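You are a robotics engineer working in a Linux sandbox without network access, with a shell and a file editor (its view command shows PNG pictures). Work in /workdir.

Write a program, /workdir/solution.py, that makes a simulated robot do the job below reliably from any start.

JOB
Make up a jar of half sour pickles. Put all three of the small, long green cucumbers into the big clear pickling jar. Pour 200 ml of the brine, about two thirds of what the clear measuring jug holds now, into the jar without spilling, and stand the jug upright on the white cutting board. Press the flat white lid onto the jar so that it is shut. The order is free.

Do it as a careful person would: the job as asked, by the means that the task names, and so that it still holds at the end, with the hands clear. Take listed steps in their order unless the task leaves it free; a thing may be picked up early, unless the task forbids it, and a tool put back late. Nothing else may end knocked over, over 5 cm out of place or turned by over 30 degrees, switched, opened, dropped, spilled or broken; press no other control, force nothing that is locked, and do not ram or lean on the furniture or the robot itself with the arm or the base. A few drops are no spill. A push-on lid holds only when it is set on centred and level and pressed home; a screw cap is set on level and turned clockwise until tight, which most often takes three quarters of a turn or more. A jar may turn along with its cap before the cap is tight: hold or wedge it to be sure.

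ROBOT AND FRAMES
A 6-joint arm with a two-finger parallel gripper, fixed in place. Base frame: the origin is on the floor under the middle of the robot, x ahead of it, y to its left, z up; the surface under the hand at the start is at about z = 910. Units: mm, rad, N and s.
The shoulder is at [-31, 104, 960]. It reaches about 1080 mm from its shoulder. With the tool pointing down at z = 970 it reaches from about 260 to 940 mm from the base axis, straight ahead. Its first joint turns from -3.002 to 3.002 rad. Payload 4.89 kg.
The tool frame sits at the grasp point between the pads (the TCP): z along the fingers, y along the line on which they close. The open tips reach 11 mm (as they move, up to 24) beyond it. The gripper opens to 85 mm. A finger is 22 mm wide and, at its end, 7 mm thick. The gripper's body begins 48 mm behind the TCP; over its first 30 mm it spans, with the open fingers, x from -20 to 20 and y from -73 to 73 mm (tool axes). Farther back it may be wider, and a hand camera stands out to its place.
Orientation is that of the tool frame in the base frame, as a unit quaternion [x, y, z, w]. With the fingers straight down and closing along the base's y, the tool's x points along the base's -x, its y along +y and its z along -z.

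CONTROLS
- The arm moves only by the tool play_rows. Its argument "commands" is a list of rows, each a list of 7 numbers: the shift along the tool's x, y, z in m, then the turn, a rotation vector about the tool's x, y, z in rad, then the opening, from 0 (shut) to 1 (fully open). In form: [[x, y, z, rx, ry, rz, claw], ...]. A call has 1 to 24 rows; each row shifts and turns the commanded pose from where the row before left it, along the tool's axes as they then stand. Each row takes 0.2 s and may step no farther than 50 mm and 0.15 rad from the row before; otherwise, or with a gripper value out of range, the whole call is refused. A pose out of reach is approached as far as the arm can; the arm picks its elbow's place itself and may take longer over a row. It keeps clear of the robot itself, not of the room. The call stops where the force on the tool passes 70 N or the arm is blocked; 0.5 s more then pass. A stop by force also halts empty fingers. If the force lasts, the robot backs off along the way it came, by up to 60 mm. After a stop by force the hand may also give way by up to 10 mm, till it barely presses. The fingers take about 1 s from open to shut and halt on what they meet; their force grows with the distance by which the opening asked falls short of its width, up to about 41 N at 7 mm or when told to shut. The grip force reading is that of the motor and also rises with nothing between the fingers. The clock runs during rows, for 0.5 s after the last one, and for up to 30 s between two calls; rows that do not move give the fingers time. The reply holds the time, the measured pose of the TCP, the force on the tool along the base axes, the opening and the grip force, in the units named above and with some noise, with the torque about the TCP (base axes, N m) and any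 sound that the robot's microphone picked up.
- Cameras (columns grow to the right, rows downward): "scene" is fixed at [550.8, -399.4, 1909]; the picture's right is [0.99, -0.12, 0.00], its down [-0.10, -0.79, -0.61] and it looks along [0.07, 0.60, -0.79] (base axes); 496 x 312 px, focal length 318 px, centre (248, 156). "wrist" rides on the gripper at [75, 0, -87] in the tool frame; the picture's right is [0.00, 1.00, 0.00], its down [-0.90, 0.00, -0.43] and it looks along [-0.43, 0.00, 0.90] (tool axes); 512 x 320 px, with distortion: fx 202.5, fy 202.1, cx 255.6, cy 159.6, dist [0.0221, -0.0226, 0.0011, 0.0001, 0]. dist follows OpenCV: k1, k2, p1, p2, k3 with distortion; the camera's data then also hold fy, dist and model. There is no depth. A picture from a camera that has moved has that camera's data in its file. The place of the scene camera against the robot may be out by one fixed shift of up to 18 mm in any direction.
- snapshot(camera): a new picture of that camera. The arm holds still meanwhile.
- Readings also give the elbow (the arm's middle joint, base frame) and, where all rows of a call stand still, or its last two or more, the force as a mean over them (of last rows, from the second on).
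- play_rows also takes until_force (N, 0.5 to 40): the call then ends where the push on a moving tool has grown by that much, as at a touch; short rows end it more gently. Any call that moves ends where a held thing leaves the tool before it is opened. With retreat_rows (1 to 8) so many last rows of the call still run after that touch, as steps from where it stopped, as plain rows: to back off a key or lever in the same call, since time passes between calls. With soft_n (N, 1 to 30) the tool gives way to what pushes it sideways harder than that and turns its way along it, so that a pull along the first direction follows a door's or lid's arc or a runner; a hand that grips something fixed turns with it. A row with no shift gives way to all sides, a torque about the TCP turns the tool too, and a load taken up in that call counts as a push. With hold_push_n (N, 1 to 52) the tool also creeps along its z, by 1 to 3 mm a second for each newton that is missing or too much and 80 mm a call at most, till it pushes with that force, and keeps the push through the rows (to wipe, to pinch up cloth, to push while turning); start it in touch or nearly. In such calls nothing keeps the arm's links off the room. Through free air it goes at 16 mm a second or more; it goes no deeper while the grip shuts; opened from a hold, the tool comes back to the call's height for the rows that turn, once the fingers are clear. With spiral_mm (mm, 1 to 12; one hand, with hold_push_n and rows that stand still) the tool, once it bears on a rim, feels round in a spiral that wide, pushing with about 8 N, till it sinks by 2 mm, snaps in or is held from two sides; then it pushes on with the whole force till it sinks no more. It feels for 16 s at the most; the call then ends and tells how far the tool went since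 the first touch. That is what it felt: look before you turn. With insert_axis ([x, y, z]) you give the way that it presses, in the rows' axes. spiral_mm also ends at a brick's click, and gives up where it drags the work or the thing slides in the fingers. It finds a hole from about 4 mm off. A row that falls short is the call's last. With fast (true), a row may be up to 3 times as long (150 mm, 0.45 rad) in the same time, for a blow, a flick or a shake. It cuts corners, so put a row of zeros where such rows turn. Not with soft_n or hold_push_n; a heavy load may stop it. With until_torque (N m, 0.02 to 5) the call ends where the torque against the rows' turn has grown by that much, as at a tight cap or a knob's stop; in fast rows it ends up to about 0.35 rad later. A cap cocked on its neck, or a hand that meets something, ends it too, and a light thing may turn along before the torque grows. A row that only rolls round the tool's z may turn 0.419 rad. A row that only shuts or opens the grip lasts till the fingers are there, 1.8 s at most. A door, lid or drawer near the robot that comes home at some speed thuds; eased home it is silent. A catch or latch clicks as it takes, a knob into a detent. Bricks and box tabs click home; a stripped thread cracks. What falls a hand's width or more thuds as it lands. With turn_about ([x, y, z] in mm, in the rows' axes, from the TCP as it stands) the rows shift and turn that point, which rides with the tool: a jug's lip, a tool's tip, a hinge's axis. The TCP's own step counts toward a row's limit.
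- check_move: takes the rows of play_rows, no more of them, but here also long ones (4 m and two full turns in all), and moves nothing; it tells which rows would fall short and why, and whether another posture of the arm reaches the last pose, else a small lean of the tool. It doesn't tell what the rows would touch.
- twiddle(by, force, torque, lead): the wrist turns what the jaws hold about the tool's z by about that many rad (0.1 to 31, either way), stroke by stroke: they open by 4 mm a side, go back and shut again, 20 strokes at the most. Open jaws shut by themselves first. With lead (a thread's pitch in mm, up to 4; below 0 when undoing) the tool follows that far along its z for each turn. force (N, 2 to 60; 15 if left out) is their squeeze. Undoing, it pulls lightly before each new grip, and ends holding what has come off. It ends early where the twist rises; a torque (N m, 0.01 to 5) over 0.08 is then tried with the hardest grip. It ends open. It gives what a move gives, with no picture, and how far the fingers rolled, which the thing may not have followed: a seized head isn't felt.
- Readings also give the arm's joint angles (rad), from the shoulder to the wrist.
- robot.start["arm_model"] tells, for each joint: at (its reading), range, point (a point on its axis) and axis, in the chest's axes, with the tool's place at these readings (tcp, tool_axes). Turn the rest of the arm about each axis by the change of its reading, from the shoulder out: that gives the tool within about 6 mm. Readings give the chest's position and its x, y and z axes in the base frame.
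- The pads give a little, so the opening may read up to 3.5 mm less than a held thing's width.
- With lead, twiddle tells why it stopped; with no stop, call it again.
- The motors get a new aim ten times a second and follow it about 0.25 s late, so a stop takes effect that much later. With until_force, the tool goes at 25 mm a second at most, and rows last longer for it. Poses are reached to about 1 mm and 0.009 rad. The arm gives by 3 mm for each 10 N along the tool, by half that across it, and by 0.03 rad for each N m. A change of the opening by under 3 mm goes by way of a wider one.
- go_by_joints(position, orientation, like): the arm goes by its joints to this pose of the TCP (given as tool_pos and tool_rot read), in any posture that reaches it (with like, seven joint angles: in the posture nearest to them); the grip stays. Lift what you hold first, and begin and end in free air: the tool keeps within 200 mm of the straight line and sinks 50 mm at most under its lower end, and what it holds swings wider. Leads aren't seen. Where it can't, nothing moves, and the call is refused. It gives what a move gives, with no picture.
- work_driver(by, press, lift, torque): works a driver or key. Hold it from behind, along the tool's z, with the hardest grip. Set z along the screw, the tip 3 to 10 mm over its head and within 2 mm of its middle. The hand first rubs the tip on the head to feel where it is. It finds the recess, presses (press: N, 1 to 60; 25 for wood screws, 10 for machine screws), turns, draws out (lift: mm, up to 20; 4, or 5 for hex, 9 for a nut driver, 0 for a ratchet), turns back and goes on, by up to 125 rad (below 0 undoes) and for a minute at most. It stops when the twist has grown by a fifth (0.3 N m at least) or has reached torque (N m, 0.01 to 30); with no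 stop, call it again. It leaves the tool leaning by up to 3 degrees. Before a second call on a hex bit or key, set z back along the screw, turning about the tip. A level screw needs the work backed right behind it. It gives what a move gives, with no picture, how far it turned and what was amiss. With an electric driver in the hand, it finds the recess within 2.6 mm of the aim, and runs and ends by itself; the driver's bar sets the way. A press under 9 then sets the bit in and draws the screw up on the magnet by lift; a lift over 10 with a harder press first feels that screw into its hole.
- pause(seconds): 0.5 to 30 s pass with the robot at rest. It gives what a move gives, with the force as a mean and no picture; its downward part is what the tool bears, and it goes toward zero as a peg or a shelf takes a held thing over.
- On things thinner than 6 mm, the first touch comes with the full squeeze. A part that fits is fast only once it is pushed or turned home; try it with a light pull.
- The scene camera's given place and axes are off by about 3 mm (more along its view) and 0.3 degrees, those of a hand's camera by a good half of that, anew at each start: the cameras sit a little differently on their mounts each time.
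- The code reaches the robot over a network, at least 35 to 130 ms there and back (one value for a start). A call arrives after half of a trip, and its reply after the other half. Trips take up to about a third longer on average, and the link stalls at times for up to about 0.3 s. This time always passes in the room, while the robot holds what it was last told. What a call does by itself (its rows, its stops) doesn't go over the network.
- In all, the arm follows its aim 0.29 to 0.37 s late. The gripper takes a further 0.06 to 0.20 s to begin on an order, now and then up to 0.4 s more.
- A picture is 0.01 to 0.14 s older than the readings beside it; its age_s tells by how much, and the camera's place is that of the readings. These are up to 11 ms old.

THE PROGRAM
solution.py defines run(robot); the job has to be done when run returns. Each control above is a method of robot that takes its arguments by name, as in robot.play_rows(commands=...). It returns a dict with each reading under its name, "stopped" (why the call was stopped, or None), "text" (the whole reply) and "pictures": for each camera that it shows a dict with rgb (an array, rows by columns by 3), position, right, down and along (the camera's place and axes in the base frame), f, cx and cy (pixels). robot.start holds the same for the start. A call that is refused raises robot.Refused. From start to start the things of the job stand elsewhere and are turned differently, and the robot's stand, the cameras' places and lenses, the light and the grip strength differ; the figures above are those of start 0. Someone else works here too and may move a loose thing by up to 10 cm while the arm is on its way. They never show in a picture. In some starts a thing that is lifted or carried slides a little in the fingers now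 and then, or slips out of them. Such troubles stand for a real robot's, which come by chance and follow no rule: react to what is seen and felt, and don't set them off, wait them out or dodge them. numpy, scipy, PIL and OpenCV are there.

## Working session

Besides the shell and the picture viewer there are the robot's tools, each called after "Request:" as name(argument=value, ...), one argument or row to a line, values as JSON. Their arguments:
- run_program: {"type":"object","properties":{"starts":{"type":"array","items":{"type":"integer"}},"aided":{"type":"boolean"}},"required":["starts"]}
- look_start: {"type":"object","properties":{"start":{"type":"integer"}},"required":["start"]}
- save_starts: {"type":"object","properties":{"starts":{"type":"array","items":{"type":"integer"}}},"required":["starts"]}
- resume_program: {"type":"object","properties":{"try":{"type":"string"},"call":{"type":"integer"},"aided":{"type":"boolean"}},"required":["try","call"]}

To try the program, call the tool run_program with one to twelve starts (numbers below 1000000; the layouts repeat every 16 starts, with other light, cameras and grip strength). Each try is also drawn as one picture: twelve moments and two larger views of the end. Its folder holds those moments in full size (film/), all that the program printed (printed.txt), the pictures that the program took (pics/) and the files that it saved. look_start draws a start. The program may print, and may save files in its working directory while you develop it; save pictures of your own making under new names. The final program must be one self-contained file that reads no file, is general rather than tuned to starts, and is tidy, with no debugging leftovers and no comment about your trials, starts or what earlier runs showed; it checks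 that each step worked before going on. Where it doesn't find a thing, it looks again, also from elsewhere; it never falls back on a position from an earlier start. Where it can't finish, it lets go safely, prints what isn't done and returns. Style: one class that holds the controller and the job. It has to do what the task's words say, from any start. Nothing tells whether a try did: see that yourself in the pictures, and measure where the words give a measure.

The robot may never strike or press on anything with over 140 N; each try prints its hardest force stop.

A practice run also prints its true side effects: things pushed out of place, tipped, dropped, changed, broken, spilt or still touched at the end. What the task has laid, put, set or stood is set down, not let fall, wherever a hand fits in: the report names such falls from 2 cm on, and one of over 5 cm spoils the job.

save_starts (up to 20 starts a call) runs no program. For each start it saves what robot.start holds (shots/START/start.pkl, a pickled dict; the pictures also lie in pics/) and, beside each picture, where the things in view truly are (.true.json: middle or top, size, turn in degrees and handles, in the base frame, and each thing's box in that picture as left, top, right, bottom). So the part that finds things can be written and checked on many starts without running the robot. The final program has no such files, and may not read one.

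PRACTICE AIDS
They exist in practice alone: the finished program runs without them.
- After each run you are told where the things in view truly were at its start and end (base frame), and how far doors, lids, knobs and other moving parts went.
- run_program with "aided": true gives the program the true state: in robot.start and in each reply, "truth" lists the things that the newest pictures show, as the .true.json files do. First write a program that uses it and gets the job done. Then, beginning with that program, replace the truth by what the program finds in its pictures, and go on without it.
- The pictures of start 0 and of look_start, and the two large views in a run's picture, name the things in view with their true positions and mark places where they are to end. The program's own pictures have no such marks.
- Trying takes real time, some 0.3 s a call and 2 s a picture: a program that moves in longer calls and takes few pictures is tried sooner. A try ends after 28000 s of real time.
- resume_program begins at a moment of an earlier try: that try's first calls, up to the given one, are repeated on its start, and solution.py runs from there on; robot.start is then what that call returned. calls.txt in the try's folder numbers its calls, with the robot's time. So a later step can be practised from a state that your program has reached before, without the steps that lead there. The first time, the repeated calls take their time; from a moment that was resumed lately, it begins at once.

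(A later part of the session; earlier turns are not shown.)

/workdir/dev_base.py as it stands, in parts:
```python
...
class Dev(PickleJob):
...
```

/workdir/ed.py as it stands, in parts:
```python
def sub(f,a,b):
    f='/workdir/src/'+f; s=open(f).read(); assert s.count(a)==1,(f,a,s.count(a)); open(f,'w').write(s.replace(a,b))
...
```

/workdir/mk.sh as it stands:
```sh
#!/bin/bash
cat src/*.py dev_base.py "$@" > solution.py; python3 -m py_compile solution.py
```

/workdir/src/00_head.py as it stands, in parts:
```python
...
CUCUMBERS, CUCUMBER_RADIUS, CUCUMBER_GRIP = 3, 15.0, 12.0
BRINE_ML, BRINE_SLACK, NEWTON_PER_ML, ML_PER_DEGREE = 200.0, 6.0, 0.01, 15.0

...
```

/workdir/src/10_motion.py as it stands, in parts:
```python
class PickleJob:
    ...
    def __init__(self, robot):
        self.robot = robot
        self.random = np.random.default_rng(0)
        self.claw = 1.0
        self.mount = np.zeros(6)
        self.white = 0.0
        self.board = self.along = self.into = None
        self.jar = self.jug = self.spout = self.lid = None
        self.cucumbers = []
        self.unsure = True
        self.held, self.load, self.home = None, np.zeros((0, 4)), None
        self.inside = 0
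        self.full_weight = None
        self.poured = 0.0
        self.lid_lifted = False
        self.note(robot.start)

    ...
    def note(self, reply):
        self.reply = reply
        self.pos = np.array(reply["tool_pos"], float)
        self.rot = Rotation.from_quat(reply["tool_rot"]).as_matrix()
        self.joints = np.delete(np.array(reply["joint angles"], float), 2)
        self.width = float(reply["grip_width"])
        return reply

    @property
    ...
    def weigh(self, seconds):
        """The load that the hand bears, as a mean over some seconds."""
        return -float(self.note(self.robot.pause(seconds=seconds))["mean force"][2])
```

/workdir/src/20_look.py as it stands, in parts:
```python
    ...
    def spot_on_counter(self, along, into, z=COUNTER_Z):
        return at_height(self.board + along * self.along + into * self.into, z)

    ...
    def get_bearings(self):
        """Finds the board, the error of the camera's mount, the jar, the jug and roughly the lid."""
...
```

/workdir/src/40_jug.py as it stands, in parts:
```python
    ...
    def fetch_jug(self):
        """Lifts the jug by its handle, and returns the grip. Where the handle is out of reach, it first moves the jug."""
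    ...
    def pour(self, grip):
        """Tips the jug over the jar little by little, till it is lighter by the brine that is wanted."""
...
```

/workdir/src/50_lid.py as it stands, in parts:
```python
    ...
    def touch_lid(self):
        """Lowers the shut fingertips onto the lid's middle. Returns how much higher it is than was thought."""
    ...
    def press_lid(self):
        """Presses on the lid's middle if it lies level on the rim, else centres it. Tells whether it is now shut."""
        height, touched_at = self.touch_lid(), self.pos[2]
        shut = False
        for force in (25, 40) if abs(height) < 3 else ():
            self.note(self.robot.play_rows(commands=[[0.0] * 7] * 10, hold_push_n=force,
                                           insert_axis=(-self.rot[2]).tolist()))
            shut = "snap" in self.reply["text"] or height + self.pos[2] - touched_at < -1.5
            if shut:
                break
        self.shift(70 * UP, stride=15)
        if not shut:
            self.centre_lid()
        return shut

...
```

Request:
run_program(
  starts=[34,37,39,40],
)

```text
start 34: the program ran to its end; ended at 570 s after 276 calls; force stops 0; side effects: none; picture: runs/026_start34/film.png
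truly, at the start (base frame, mm): pickling cucumber middle [439.0, 637.0, 935.0], turned -129.0 degrees; pickling jar middle [630.0, 258.0, 1005.0], turned 117.0 degrees; pickling cucumber middle [427.0, 509.0, 934.0], turned 93.0 degrees; pickling cucumber middle [499.0, 730.0, 934.0], turned -47.0 degrees; measuring jug middle [924.0, 232.0, 982.0], turned -66.0 degrees; cutting board top [430.0, 629.0, 920.0], turned -45.0 degrees
truly, at the end (base frame, mm): pickling jar middle [630.0, 258.0, 1005.0], turned 117.0 degrees; measuring jug middle [426.0, 594.0, 992.0], turned -81.0 degrees; cutting board top [430.0, 629.0, 920.0], turned -45.0 degrees; cutting board middle [444.0, 615.0, 915.0], turned -44.0 degrees; paper towel roll middle [262.0, 785.0, 945.0], turned -138.0 degrees; dried chili pepper middle [517.0, 800.0, 912.0], turned -93.0 degrees; paper towel middle [225.0, 783.0, 910.0]; small glass bowl middle [491.0, 866.0, 933.0], turned -45.0 degrees; salt lid middle [595.0, 982.0, 1086.0], turned 136.0 degrees
truly, parts that move: cancel button slides from 0 (shut) to 2 (open) mm: -0 at the start, -0 to -0 on the way, -0 at the end; browning dial turns from 0 (shut) to 250 (open) degrees: 0 at the start, 0 to 0 on the way, 0 at the end; toaster lever slides from 0 (shut) to 48 (open) mm: -0 at the start, -0 to -0 on the way, -0 at the end; blender speed dial turns from 0 (shut) to 120 (open) degrees: 0 at the start, 0 to 0 on the way, 0 at the end; box flap turns from 0 (shut) to 150 (open) degrees: -0 at the start, -0 to -0 on the way, -0 at the end
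3 cucumbers and about 197 ml of brine went into the jar, and it is shut.

start 37: the program ran to its end; ended at 583 s after 278 calls; force stops 0; side effects: none; picture: runs/026_start37/film.png
truly, at the start (base frame, mm): pickling cucumber middle [546.0, 672.0, 935.0], turned -129.0 degrees; pickling jar middle [786.0, 453.0, 1005.0], turned -50.0 degrees; pickling cucumber middle [510.0, 524.0, 934.0], turned 95.0 degrees; pickling cucumber middle [634.0, 628.0, 934.0], turned 40.0 degrees; measuring jug middle [753.0, 227.0, 982.0], turned 168.0 degrees; cutting board top [536.0, 664.0, 920.0], turned -45.0 degrees
truly, at the end (base frame, mm): pickling jar middle [786.0, 453.0, 1005.0], turned -50.0 degrees; measuring jug middle [518.0, 648.0, 992.0], turned 138.0 degrees; cutting board top [536.0, 664.0, 920.0], turned -45.0 degrees; jar lid middle [784.0, 452.0, 1097.0], turned -50.0 degrees; cutting board middle [550.0, 651.0, 915.0], turned -44.0 degrees; dried chili pepper middle [623.0, 836.0, 912.0], turned -93.0 degrees; paper towel roll middle [368.0, 820.0, 945.0], turned -138.0 degrees; small glass bowl middle [597.0, 902.0, 933.0], turned -45.0 degrees; lime middle [846.0, 749.0, 933.0], turned 35.0 degrees; cancel button middle [935.0, 560.0, 987.0], slid to -0.0 (shut 0.0, open 2.0); lime middle [884.0, 696.0, 933.0], turned -35.0 degrees; lime middle [808.0, 823.0, 933.0], turned -40.0 degrees; paper towel middle [331.0, 819.0, 910.0]; box flap middle [962.0, 771.0, 1146.0], turned to -0.0 degrees (shut 0.0, open 150.0)
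truly, parts that move: browning dial turns from 0 (shut) to 250 (open) degrees: 0 at the start, 0 to 0 on the way, 0 at the end; toaster lever slides from 0 (shut) to 48 (open) mm: -0 at the start, -0 to -0 on the way, -0 at the end; cancel button slides from 0 (shut) to 2 (open) mm: -0 at the start, -0 to -0 on the way, -0 at the end; bowl cupboard drawer slides from 0 (shut) to 475 (open) mm: 0 at the start, 0 to 0 on the way, 0 at the end; box flap turns from 0 (shut) to 150 (open) degrees: -0 at the start, -0 to -0 on the way, -0 at the end
3 cucumbers and about 198 ml of brine went into the jar, and it is shut.

start 39: the program ran to its end; ended at 567 s after 276 calls; force stops 0; side effects: none; picture: runs/026_start39/film.png
truly, at the start (base frame, mm): pickling cucumber middle [439.0, 637.0, 935.0], turned -129.0 degrees; pickling jar middle [753.0, 356.0, 1005.0], turned -52.0 degrees; pickling cucumber middle [399.0, 717.0, 934.0], turned 79.0 degrees; pickling cucumber middle [393.0, 535.0, 934.0], turned 88.0 degrees; measuring jug middle [901.0, 78.0, 982.0], turned 106.0 degrees; cutting board top [430.0, 629.0, 920.0], turned -45.0 degrees
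truly, at the end (base frame, mm): pickling jar middle [753.0, 356.0, 1005.0], turned -52.0 degrees; measuring jug middle [418.0, 623.0, 992.0], turned 120.0 degrees; cutting board top [430.0, 629.0, 920.0], turned -45.0 degrees; cutting board middle [444.0, 615.0, 915.0], turned -44.0 degrees; paper towel roll middle [262.0, 785.0, 945.0], turned -138.0 degrees; dried chili pepper middle [517.0, 800.0, 912.0], turned -93.0 degrees; paper towel middle [225.0, 783.0, 910.0]; small glass bowl middle [491.0, 866.0, 933.0], turned -45.0 degrees; salt lid middle [595.0, 982.0, 1086.0], turned 136.0 degrees
truly, parts that move: toaster lever slides from 0 (shut) to 48 (open) mm: -0 at the start, -0 to -0 on the way, -0 at the end; cancel button slides from 0 (shut) to 2 (open) mm: -0 at the start, -0 to -0 on the way, -0 at the end; browning dial turns from 0 (shut) to 250 (open) degrees: 0 at the start, 0 to 0 on the way, 0 at the end; bowl cupboard drawer slides from 0 (shut) to 475 (open) mm: 0 at the start, 0 to 0 on the way, 0 at the end; blender speed dial turns from 0 (shut) to 120 (open) degrees: 0 at the start, 0 to 0 on the way, 0 at the end; box flap turns from 0 (shut) to 150 (open) degrees: -0 at the start, -0 to -0 on the way, -0 at the end
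3 cucumbers and about 195 ml of brine went into the jar, and it is shut.

start 40: the program ran to its end; ended at 547 s after 263 calls; force stops 0; side effects: none; picture: runs/026_start40/film.png
truly, at the start (base frame, mm): pickling cucumber middle [546.0, 602.0, 935.0], turned -129.0 degrees; pickling jar middle [817.0, 394.0, 1005.0], turned -145.0 degrees; pickling cucumber middle [467.0, 644.0, 934.0], turned -31.0 degrees; pickling cucumber middle [677.0, 514.0, 934.0], turned -121.0 degrees; measuring jug middle [897.0, 150.0, 982.0], turned -120.0 degrees; cutting board top [536.0, 593.0, 920.0], turned -45.0 degrees
truly, at the end (base frame, mm): pickling jar middle [817.0, 394.0, 1005.0], turned -145.0 degrees; measuring jug middle [539.0, 560.0, 992.0], turned -61.0 degrees; cutting board top [536.0, 593.0, 920.0], turned -45.0 degrees; cutting board middle [550.0, 580.0, 915.0], turned -44.0 degrees; paper towel roll middle [368.0, 749.0, 945.0], turned -138.0 degrees; dried chili pepper middle [623.0, 765.0, 912.0], turned -93.0 degrees; paper towel middle [331.0, 748.0, 910.0]; small glass bowl middle [597.0, 831.0, 933.0], turned -45.0 degrees; jar lid middle [817.0, 394.0, 1097.0], turned -63.0 degrees; salt lid middle [701.0, 947.0, 1086.0], turned 136.0 degrees
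truly, parts that move: browning dial turns from 0 (shut) to 250 (open) degrees: 0 at the start, 0 to 0 on the way, 0 at the end; toaster lever slides from 0 (shut) to 48 (open) mm: -0 at the start, -0 to -0 on the way, -0 at the end; box flap turns from 0 (shut) to 150 (open) degrees: -0 at the start, -0 to -0 on the way, -0 at the end; cancel button slides from 0 (shut) to 2 (open) mm: -0 at the start, -0 to -0 on the way, -0 at the end; bowl cupboard drawer slides from 0 (shut) to 475 (open) mm: 0 at the start, 0 to 0 on the way, 0 at the end
3 cucumbers and about 199 ml of brine went into the jar, and it is shut.
```

View /workdir/runs/026_start34/film.png

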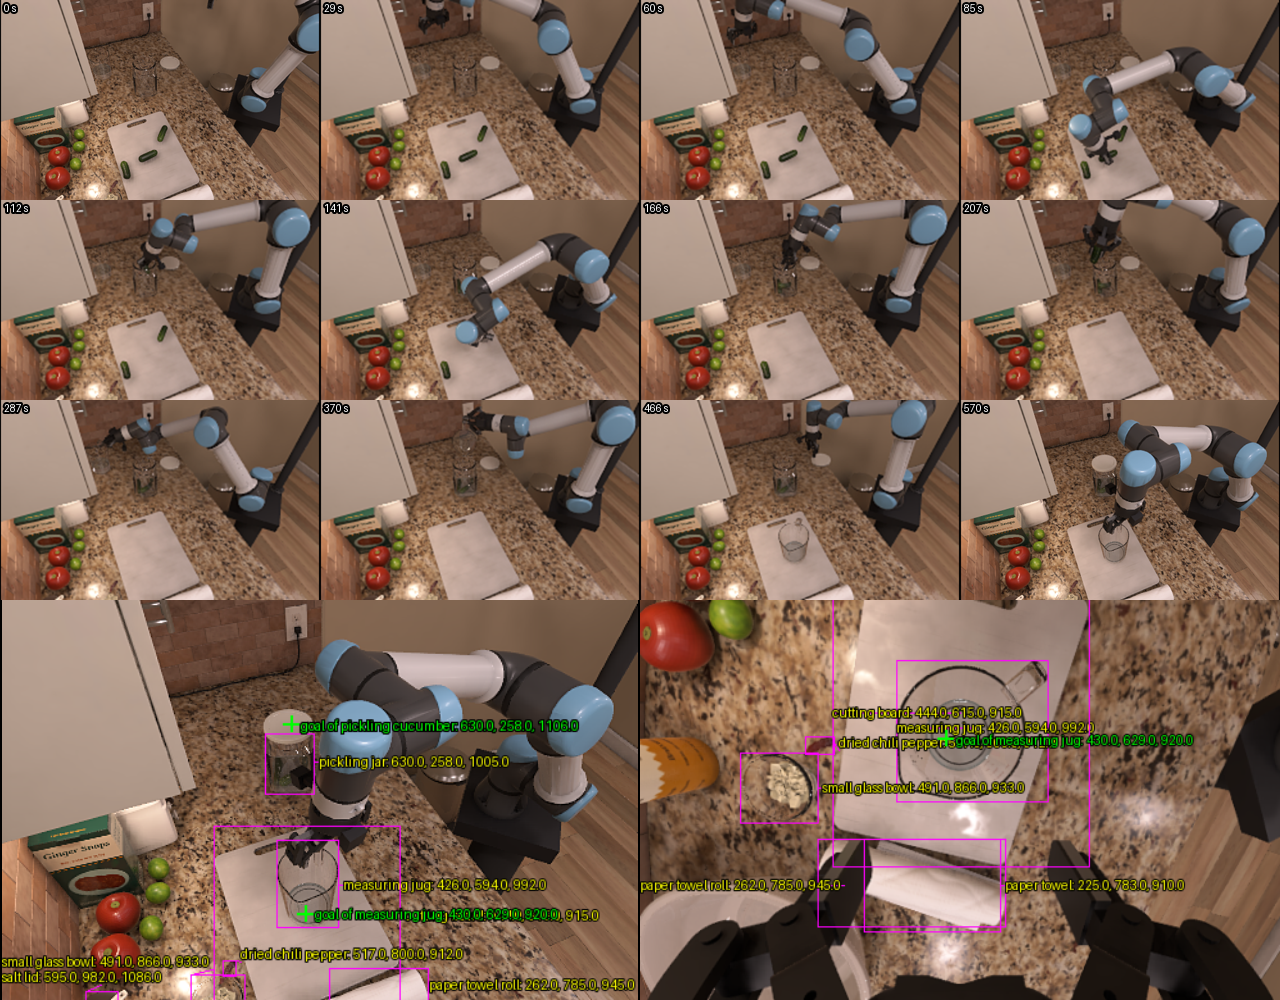

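```bash
cd /workdir && cp solution.py old/final_026.py && ls runs/026_start34 runs/026_start34/film && tail -5 runs/026_start34/calls.txt | cut -c1-200
```

```text
runs/026_start34:
calls.txt
film
film.png
pics
printed.txt
solution.py

runs/026_start34/film:
00_0s.png
01_29s.png
02_60s.png
03_85s.png
04_112s.png
05_141s.png
06_166s.png
07_207s.png
08_287s.png
09_370s.png
10_466s.png
11_570s.png
272 562.8 s play_rows
273 564.0 s pause
274 568.5 s play_rows
275 569.7 s pause
276 569.8 s snapshot
```

```bash
cd /workdir && cat > e12.py <<'EOF'
class Cal(Dev):
    def pouring(self, grip, spout, degrees):
        real=self.jar
        if self.board is not None: self.jar=self.spot_on_counter(60,-200)
        try: return super().pouring(grip,spout,degrees)
        finally: self.jar=real
    def glance_at_jar(self,grip): pass
def run(robot):
    s=Cal(robot)
    s.get_bearings(); grip=s.fetch_jug(); s.pour(grip)
    print('full',s.full_weight,'poured',s.poured)
    w=[s.weigh(30) for _ in range(3)]; print('after',w,(s.full_weight-np.mean(w))/NEWTON_PER_ML)
EOF
./mk.sh e12.py
```

```text
(no output)
```

Request:
run_program(
  starts=[7,5],
  aided=true,
)

```text
start 7: the program ran to its end; ended at 309 s after 67 calls; force stops 0; side effects: spilled 207 ml or g; jug is still touched; something was spilt; picture: runs/027_start7/film.png
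truly, at the start (base frame, mm): pickling cucumber middle [439.0, 637.0, 935.0], turned -129.0 degrees; pickling jar middle [753.0, 356.0, 1005.0], turned -52.0 degrees; pickling cucumber middle [399.0, 717.0, 934.0], turned 79.0 degrees; pickling cucumber middle [393.0, 535.0, 934.0], turned 88.0 degrees; measuring jug middle [901.0, 78.0, 982.0], turned 106.0 degrees; cutting board top [430.0, 629.0, 920.0], turned -45.0 degrees
truly, at the end (base frame, mm): pickling cucumber middle [439.0, 637.0, 935.0], turned -129.0 degrees; pickling jar middle [753.0, 356.0, 1005.0], turned -52.0 degrees; pickling cucumber middle [399.0, 717.0, 934.0], turned 79.0 degrees; pickling cucumber middle [393.0, 535.0, 934.0], turned 88.0 degrees; measuring jug middle [276.0, 559.0, 1192.0], turned 121.0 degrees; cutting board top [430.0, 629.0, 920.0], turned -45.0 degrees; paper towel roll middle [262.0, 785.0, 945.0], turned -138.0 degrees; cutting board middle [444.0, 615.0, 915.0], turned -44.0 degrees
truly, parts that move: cancel button slides from 0 (shut) to 2 (open) mm: -0 at the start, -0 to -0 on the way, -0 at the end; browning dial turns from 0 (shut) to 250 (open) degrees: 0 at the start, 0 to 0 on the way, 0 at the end; toaster lever slides from 0 (shut) to 48 (open) mm: -0 at the start, -0 to -0 on the way, -0 at the end; blender speed dial turns from 0 (shut) to 120 (open) degrees: 0 at the start, 0 to 0 on the way, 0 at the end

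    pic 4 jar[753,356,1005]y-52t0jug[901,78,982]y106t0
    pic 5 jar[753,356,1005]y-52t0jug[901,78,982]y106t0lid[587,-7,916]y-45t0
    pic 6 jar[753,356,1005]y-52t0jug[901,78,982]y106t0lid[587,-7,916]y-45t0
    pic 7 jar[753,356,1005]y-52t0jug[901,78,982]y106t0lid[587,-7,916]y-45t0
    44.7 calibrate  [0.75, 0.7, 3.38, -1.21, 0.01, -0.48]
    44.7 spot_board [[443.2, 614.1, 920.0], 2.36, 0.32] 
    44.7 spot_jar [[0.6, [751.2, 355.2, 910.0]], [0.03, [1007.2, 491.5, 910.0]], [-0.01, [974.6, 496.8, 910.0]]] 
    44.7 spot_jug [[0.38, [904.1, 63.9, 910.0], -1.29], [0.0, [779.7, 387.6, 910.0], -1.15], [0.0, [923.8, 455.2, 910.0], -3.14]] 
    44.7 spot_lid [[0.33, [585.9, -7.0, 910.0]], [0.08, [601.6, 580.9, 910.0]], [0.06, [619.1, 11.3, 910.0]]] 
    pic 8 jar[753,356,1005]y-52t0jug[901,78,982]y106t0lid[587,-7,916]y-45t0
    59.2 spot_jug [[0.55, [904.5, 63.5, 910.0], -1.32], [0.07, [874.3, -49.4, 910.0], -0.22], [0.03, [956.1, 166.4, 910.0], -3.02]] 
    pic 9 jar[753,356,1005]y-52t0jug[901,78,982]y106t0
    63.6 spot_jar [[0.8, [752.8, 353.8, 910.0]], [0.15, [654.4, 404.7, 910.0]], [0.14, [769.0, 323.4, 910.0]]] 
 63.6 get_bearings  
    63.6 pouring_side -1.05 
    63.6 standing_place [[422.1, 606.9, 920.0], -1.05] 
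       * 79.4 [870.8, 153.9, 1014.7] [-0.9, 0.7, 0.6] [0.0, -0.01, 0.02] 27.9 0.1 ['stopped in row 13: the force on the tool changed by as much as was ask']
    84.2 lift_jug  
 84.2 fetch_jug [[-96.0, -9.0, 104.3], '..'] 
    114.8 weigh 4.51 ((30,), [0.37, 0.16, 0.0], 10.0, 22.4, 0)
    114.8 pouring_side -1.05 
    126.8 carry  
    138.7 weigh 4.38 ((1.5,), [0.02, 0.07, 0.05], 10.0, 22.5, 0)
    142.3 weigh 4.39 ((3,), [0.02, 0.04, -0.03], 10.0, 22.9, 0)
    147.4 weigh 3.87 ((1.5,), [-0.02, 0.1, 0.02], 10.0, 22.9, 12)
    151.0 weigh 3.97 ((3,), [-0.03, 0.04, -0.02], 10.0, 23.3, 12)
    156.4 weigh 3.21 ((1.5,), [-0.06, 0.02, 0.0], 10.0, 22.8, 54)
    159.9 weigh 3.12 ((3,), [-0.02, 0.0, -0.02], 10.0, 22.7, 54)
    164.5 weigh 3.07 ((1.5,), [-0.03, 0.02, 0.03], 10.0, 22.9, 139)
    185.0 weigh 2.7 ((20,), [-0.04, 0.02, 0.0], 10.0, 22.8, 139)
    188.6 weigh 2.38 ((1.5,), [-0.05, 0.02, 0.0], 10.0, 23.0, 181)
    209.2 weigh 2.51 ((20,), [-0.04, -0.01, -0.01], 9.4, 22.9, 181)
 217.3 pour  
full 4.51 poured 200.0
 247.9 weigh 2.46 ((30,), [0.14, 0.12, 0.06], 10.3, 22.7, 200)
 278.4 weigh 2.49 ((30,), [0.16, 0.17, -0.02], 10.3, 23.1, 200)
 309.0 weigh 2.5 ((30,), [0.17, 0.14, 0.02], 10.3, 22.2, 200)
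after [2.46, 2.49, 2.5] 202.66666666666663

start 5: the program ran to its end; ended at 340 s after 72 calls; force stops 0; side effects: spilled 199 ml or g; jug is still touched; something was spilt; picture: runs/027_start5/film.png
truly, at the start (base frame, mm): pickling cucumber middle [546.0, 672.0, 935.0], turned -129.0 degrees; pickling jar middle [786.0, 453.0, 1005.0], turned -50.0 degrees; pickling cucumber middle [510.0, 524.0, 934.0], turned 95.0 degrees; pickling cucumber middle [634.0, 628.0, 934.0], turned 40.0 degrees; measuring jug middle [753.0, 227.0, 982.0], turned 168.0 degrees; cutting board top [536.0, 664.0, 920.0], turned -45.0 degrees
truly, at the end (base frame, mm): pickling cucumber middle [546.0, 672.0, 935.0], turned -129.0 degrees; pickling jar middle [786.0, 453.0, 1005.0], turned -50.0 degrees; pickling cucumber middle [510.0, 524.0, 934.0], turned 95.0 degrees; pickling cucumber middle [634.0, 628.0, 934.0], turned 40.0 degrees; measuring jug middle [307.0, 438.0, 1192.0], turned -169.0 degrees; cutting board top [536.0, 664.0, 920.0], turned -45.0 degrees
truly, parts that move: browning dial turns from 0 (shut) to 250 (open) degrees: 0 at the start, 0 to 0 on the way, 0 at the end; toaster lever slides from 0 (shut) to 48 (open) mm: -0 at the start, -0 to -0 on the way, -0 at the end; cancel button slides from 0 (shut) to 2 (open) mm: -0 at the start, -0 to -0 on the way, -0 at the end; bowl cupboard drawer slides from 0 (shut) to 475 (open) mm: 0 at the start, 0 to 0 on the way, 0 at the end; box flap turns from 0 (shut) to 150 (open) degrees: -0 at the start, -0 to -0 on the way, -0 at the end
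ug[753,227,982]y168t0lid[693,29,916]y-45t0
    pic 5 jar[786,453,1005]y-50t0jug[753,227,982]y168t0lid[693,29,916]y-45t0
    pic 6 jar[786,453,1005]y-50t0jug[753,227,982]y168t0lid[693,29,916]y-45t0
    pic 7 jar[786,453,1005]y-50t0jug[753,227,982]y168t0lid[693,29,916]y-45t0
    45.0 calibrate  [1.15, -1.18, -2.11, 1.52, 2.06, -0.29]
    45.0 spot_board [[549.4, 648.7, 920.0], 2.36, 0.36] 
    45.0 spot_jar [[0.52, [785.4, 451.6, 910.0]], [0.12, [1107.8, 513.2, 910.0]], [0.03, [1087.9, 536.3, 910.0]]] 
    45.0 spot_jug [[0.69, [767.0, 224.0, 910.0], -0.2], [0.0, [831.3, 477.8, 910.0], -2.81], [0.0, [789.3, 452.2, 910.0], 2.81]] 
    45.0 spot_lid [[0.42, [693.0, 27.7, 910.0]], [0.11, [588.5, 493.6, 910.0]], [0.09, [708.4, 612.9, 910.0]]] 
    pic 8 jar[786,453,1005]y-50t0jug[753,227,982]y168t0lid[693,29,916]y-45t0
    60.1 spot_jug [[0.78, [766.5, 223.2, 910.0], -0.2], [0.04, [829.4, 319.8, 910.0], -0.94], [0.02, [731.7, 86.2, 910.0], -2.74]] 
    pic 9 jar[786,453,1005]y-50t0jug[753,227,982]y168t0
    64.5 spot_jar [[0.77, [785.4, 450.8, 910.0]], [0.13, [681.4, 425.3, 910.0]], [0.12, [777.4, 558.8, 910.0]]] 
 64.5 get_bearings  
    64.5 pouring_side 0.21 
    64.5 standing_place [[528.2, 641.4, 920.0], 0.35] 
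    88.4 lift_jug  
 88.4 fetch_jug [[-96.0, -9.0, 104.3], '..'] 
    119.0 weigh 4.54 ((30,), [0.04, 0.43, 0.0], 10.1, 34.7, 0)
    119.0 pouring_side 0.21 
    129.6 carry  
    141.5 weigh 4.49 ((1.5,), [-0.06, 0.02, 0.0], 10.1, 34.8, 0)
    145.1 weigh 4.53 ((3,), [-0.06, -0.01, -0.01], 10.1, 35.1, 0)
    150.2 weigh 3.85 ((1.5,), [-0.06, -0.03, 0.01], 10.1, 35.0, 1)
    153.8 weigh 3.57 ((3,), [-0.06, -0.03, 0.03], 10.1, 35.0, 1)
    158.9 weigh 3.01 ((1.5,), [-0.01, -0.06, -0.01], 10.1, 34.6, 97)
    167.5 weigh 3.06 ((8,), [-0.06, -0.02, 0.01], 10.1, 35.0, 97)
    171.9 weigh 3.05 ((1.5,), [-0.05, -0.02, 0.03], 10.1, 35.4, 148)
    192.4 weigh 2.66 ((20,), [-0.03, -0.02, 0.02], 10.1, 34.9, 148)
    195.6 weigh 2.72 ((1.5,), [-0.04, -0.03, -0.03], 10.1, 35.1, 188)
    216.2 weigh 2.63 ((20,), [-0.03, -0.06, 0.03], 10.1, 34.7, 188)
    219.4 weigh 2.7 ((1.5,), [-0.04, -0.03, 0.01], 10.1, 34.5, 191)
    239.9 weigh 2.57 ((20,), [-0.02, -0.03, 0.02], 10.1, 35.1, 191)
 247.8 pour  
full 4.54 poured 197.00000000000003
 278.4 weigh 2.55 ((30,), [-0.1, 0.18, 0.0], 10.1, 35.4, 197)
 308.9 weigh 2.52 ((30,), [-0.12, 0.22, 0.01], 10.1, 34.8, 197)
 339.5 weigh 2.59 ((30,), [-0.06, 0.18, -0.03], 10.1, 35.1, 197)
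after [2.55, 2.52, 2.59] 198.66666666666669
```

```bash
cd /workdir && cat ed.py && python3 - <<'EOF'
from ed import *
sub(h,"200.0, 6.0, 0.01, 15.0","200.0, 5.0, 0.00981, 15.0")
sub(h,"        self.lid_lifted = False\n","        self.lid_lifted = self.snapped = False\n")
sub(m,"""        self.width = float(reply["grip_width"])
""","""        self.width = float(reply["grip_width"])
        self.snapped = self.snapped or "snap" in reply["text"].partition("heard")[2]
""")
sub(d,"""        height, touched_at = self.touch_lid(), self.pos[2]
        shut = False
""","""        shut = self.snapped = False
        height, touched_at = self.touch_lid(), self.pos[2]
""")
sub(d,"""shut = "snap" in self.reply["text"] or height""","""shut = self.snapped or height""")
EOF
cat > full.py <<'EOF'
def run(robot):
    import sys, builtins, time
    s=Dev(robot); f=open('log.txt','w'); real=builtins.print; t0=time.process_time()
    def pr(*a,**k):
        k.pop('flush',None); real(*a,file=f,**k); f.flush()
        if a and isinstance(a[0],str) and a[0].strip() and not a[0].startswith(('full',)): real(*[str(x)[:150] for x in a])
    globals()['print']=pr
    try: s.run()
    finally:
        pickle.dump(s.pics,open('pics.pkl','wb')); real('cpu',round(time.process_time()-t0))
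EOF
./mk.sh full.py; grep -h "heard" runs/025_start*/printed.txt | cut -c1-220 | head -20
```

```text
def sub(f,a,b):
    f='/workdir/src/'+f; s=open(f).read(); assert s.count(a)==1,(f,a,s.count(a)); open(f,'w').write(s.replace(a,b))
h,m,e,l,c,g,d,j='00_head.py 10_motion.py 15_see.py 20_look.py 30_cucumbers.py 40_jug.py 50_lid.py 60_job.py'.split()
       * 532.0 [786.1, 310.9, 1129.9] [0.8, -0.2, 0.6] [0.03, -0.03, -0.01] 0.1 32.9 ['heard: snap', 'stopped in row 16: the force on the tool changed by as much as was ask']
    * 605.4 [712.3, 299.1, 1127.0] [-3.8, -2.9, 23.8] [-0.12, 0.06, 0.0] 0.0 9.9 ['heard: snap']
    * 535.5 [657.2, 295.6, 1182.9] [0.4, 0.5, -0.5] [-0.02, -0.01, 0.01] 0.3 27.9 ['heard: snap']
    * 669.8 [620.1, 280.7, 1126.9] [4.0, 2.4, 25.9] [0.02, 0.07, 0.01] 0.0 14.1 ['heard: snap']Traceback (most recent call last):
  File "<stdin>", line 3, in <module>
  File "/workdir/ed.py", line 2, in sub
    f='/workdir/src/'+f; s=open(f).read(); assert s.count(a)==1,(f,a,s.count(a)); open(f,'w').write(s.replace(a,b))
                                                  ^^^^^^^^^^^^^
AssertionError: ('/workdir/src/00_head.py', '        self.lid_lifted = False\n', 0)
```

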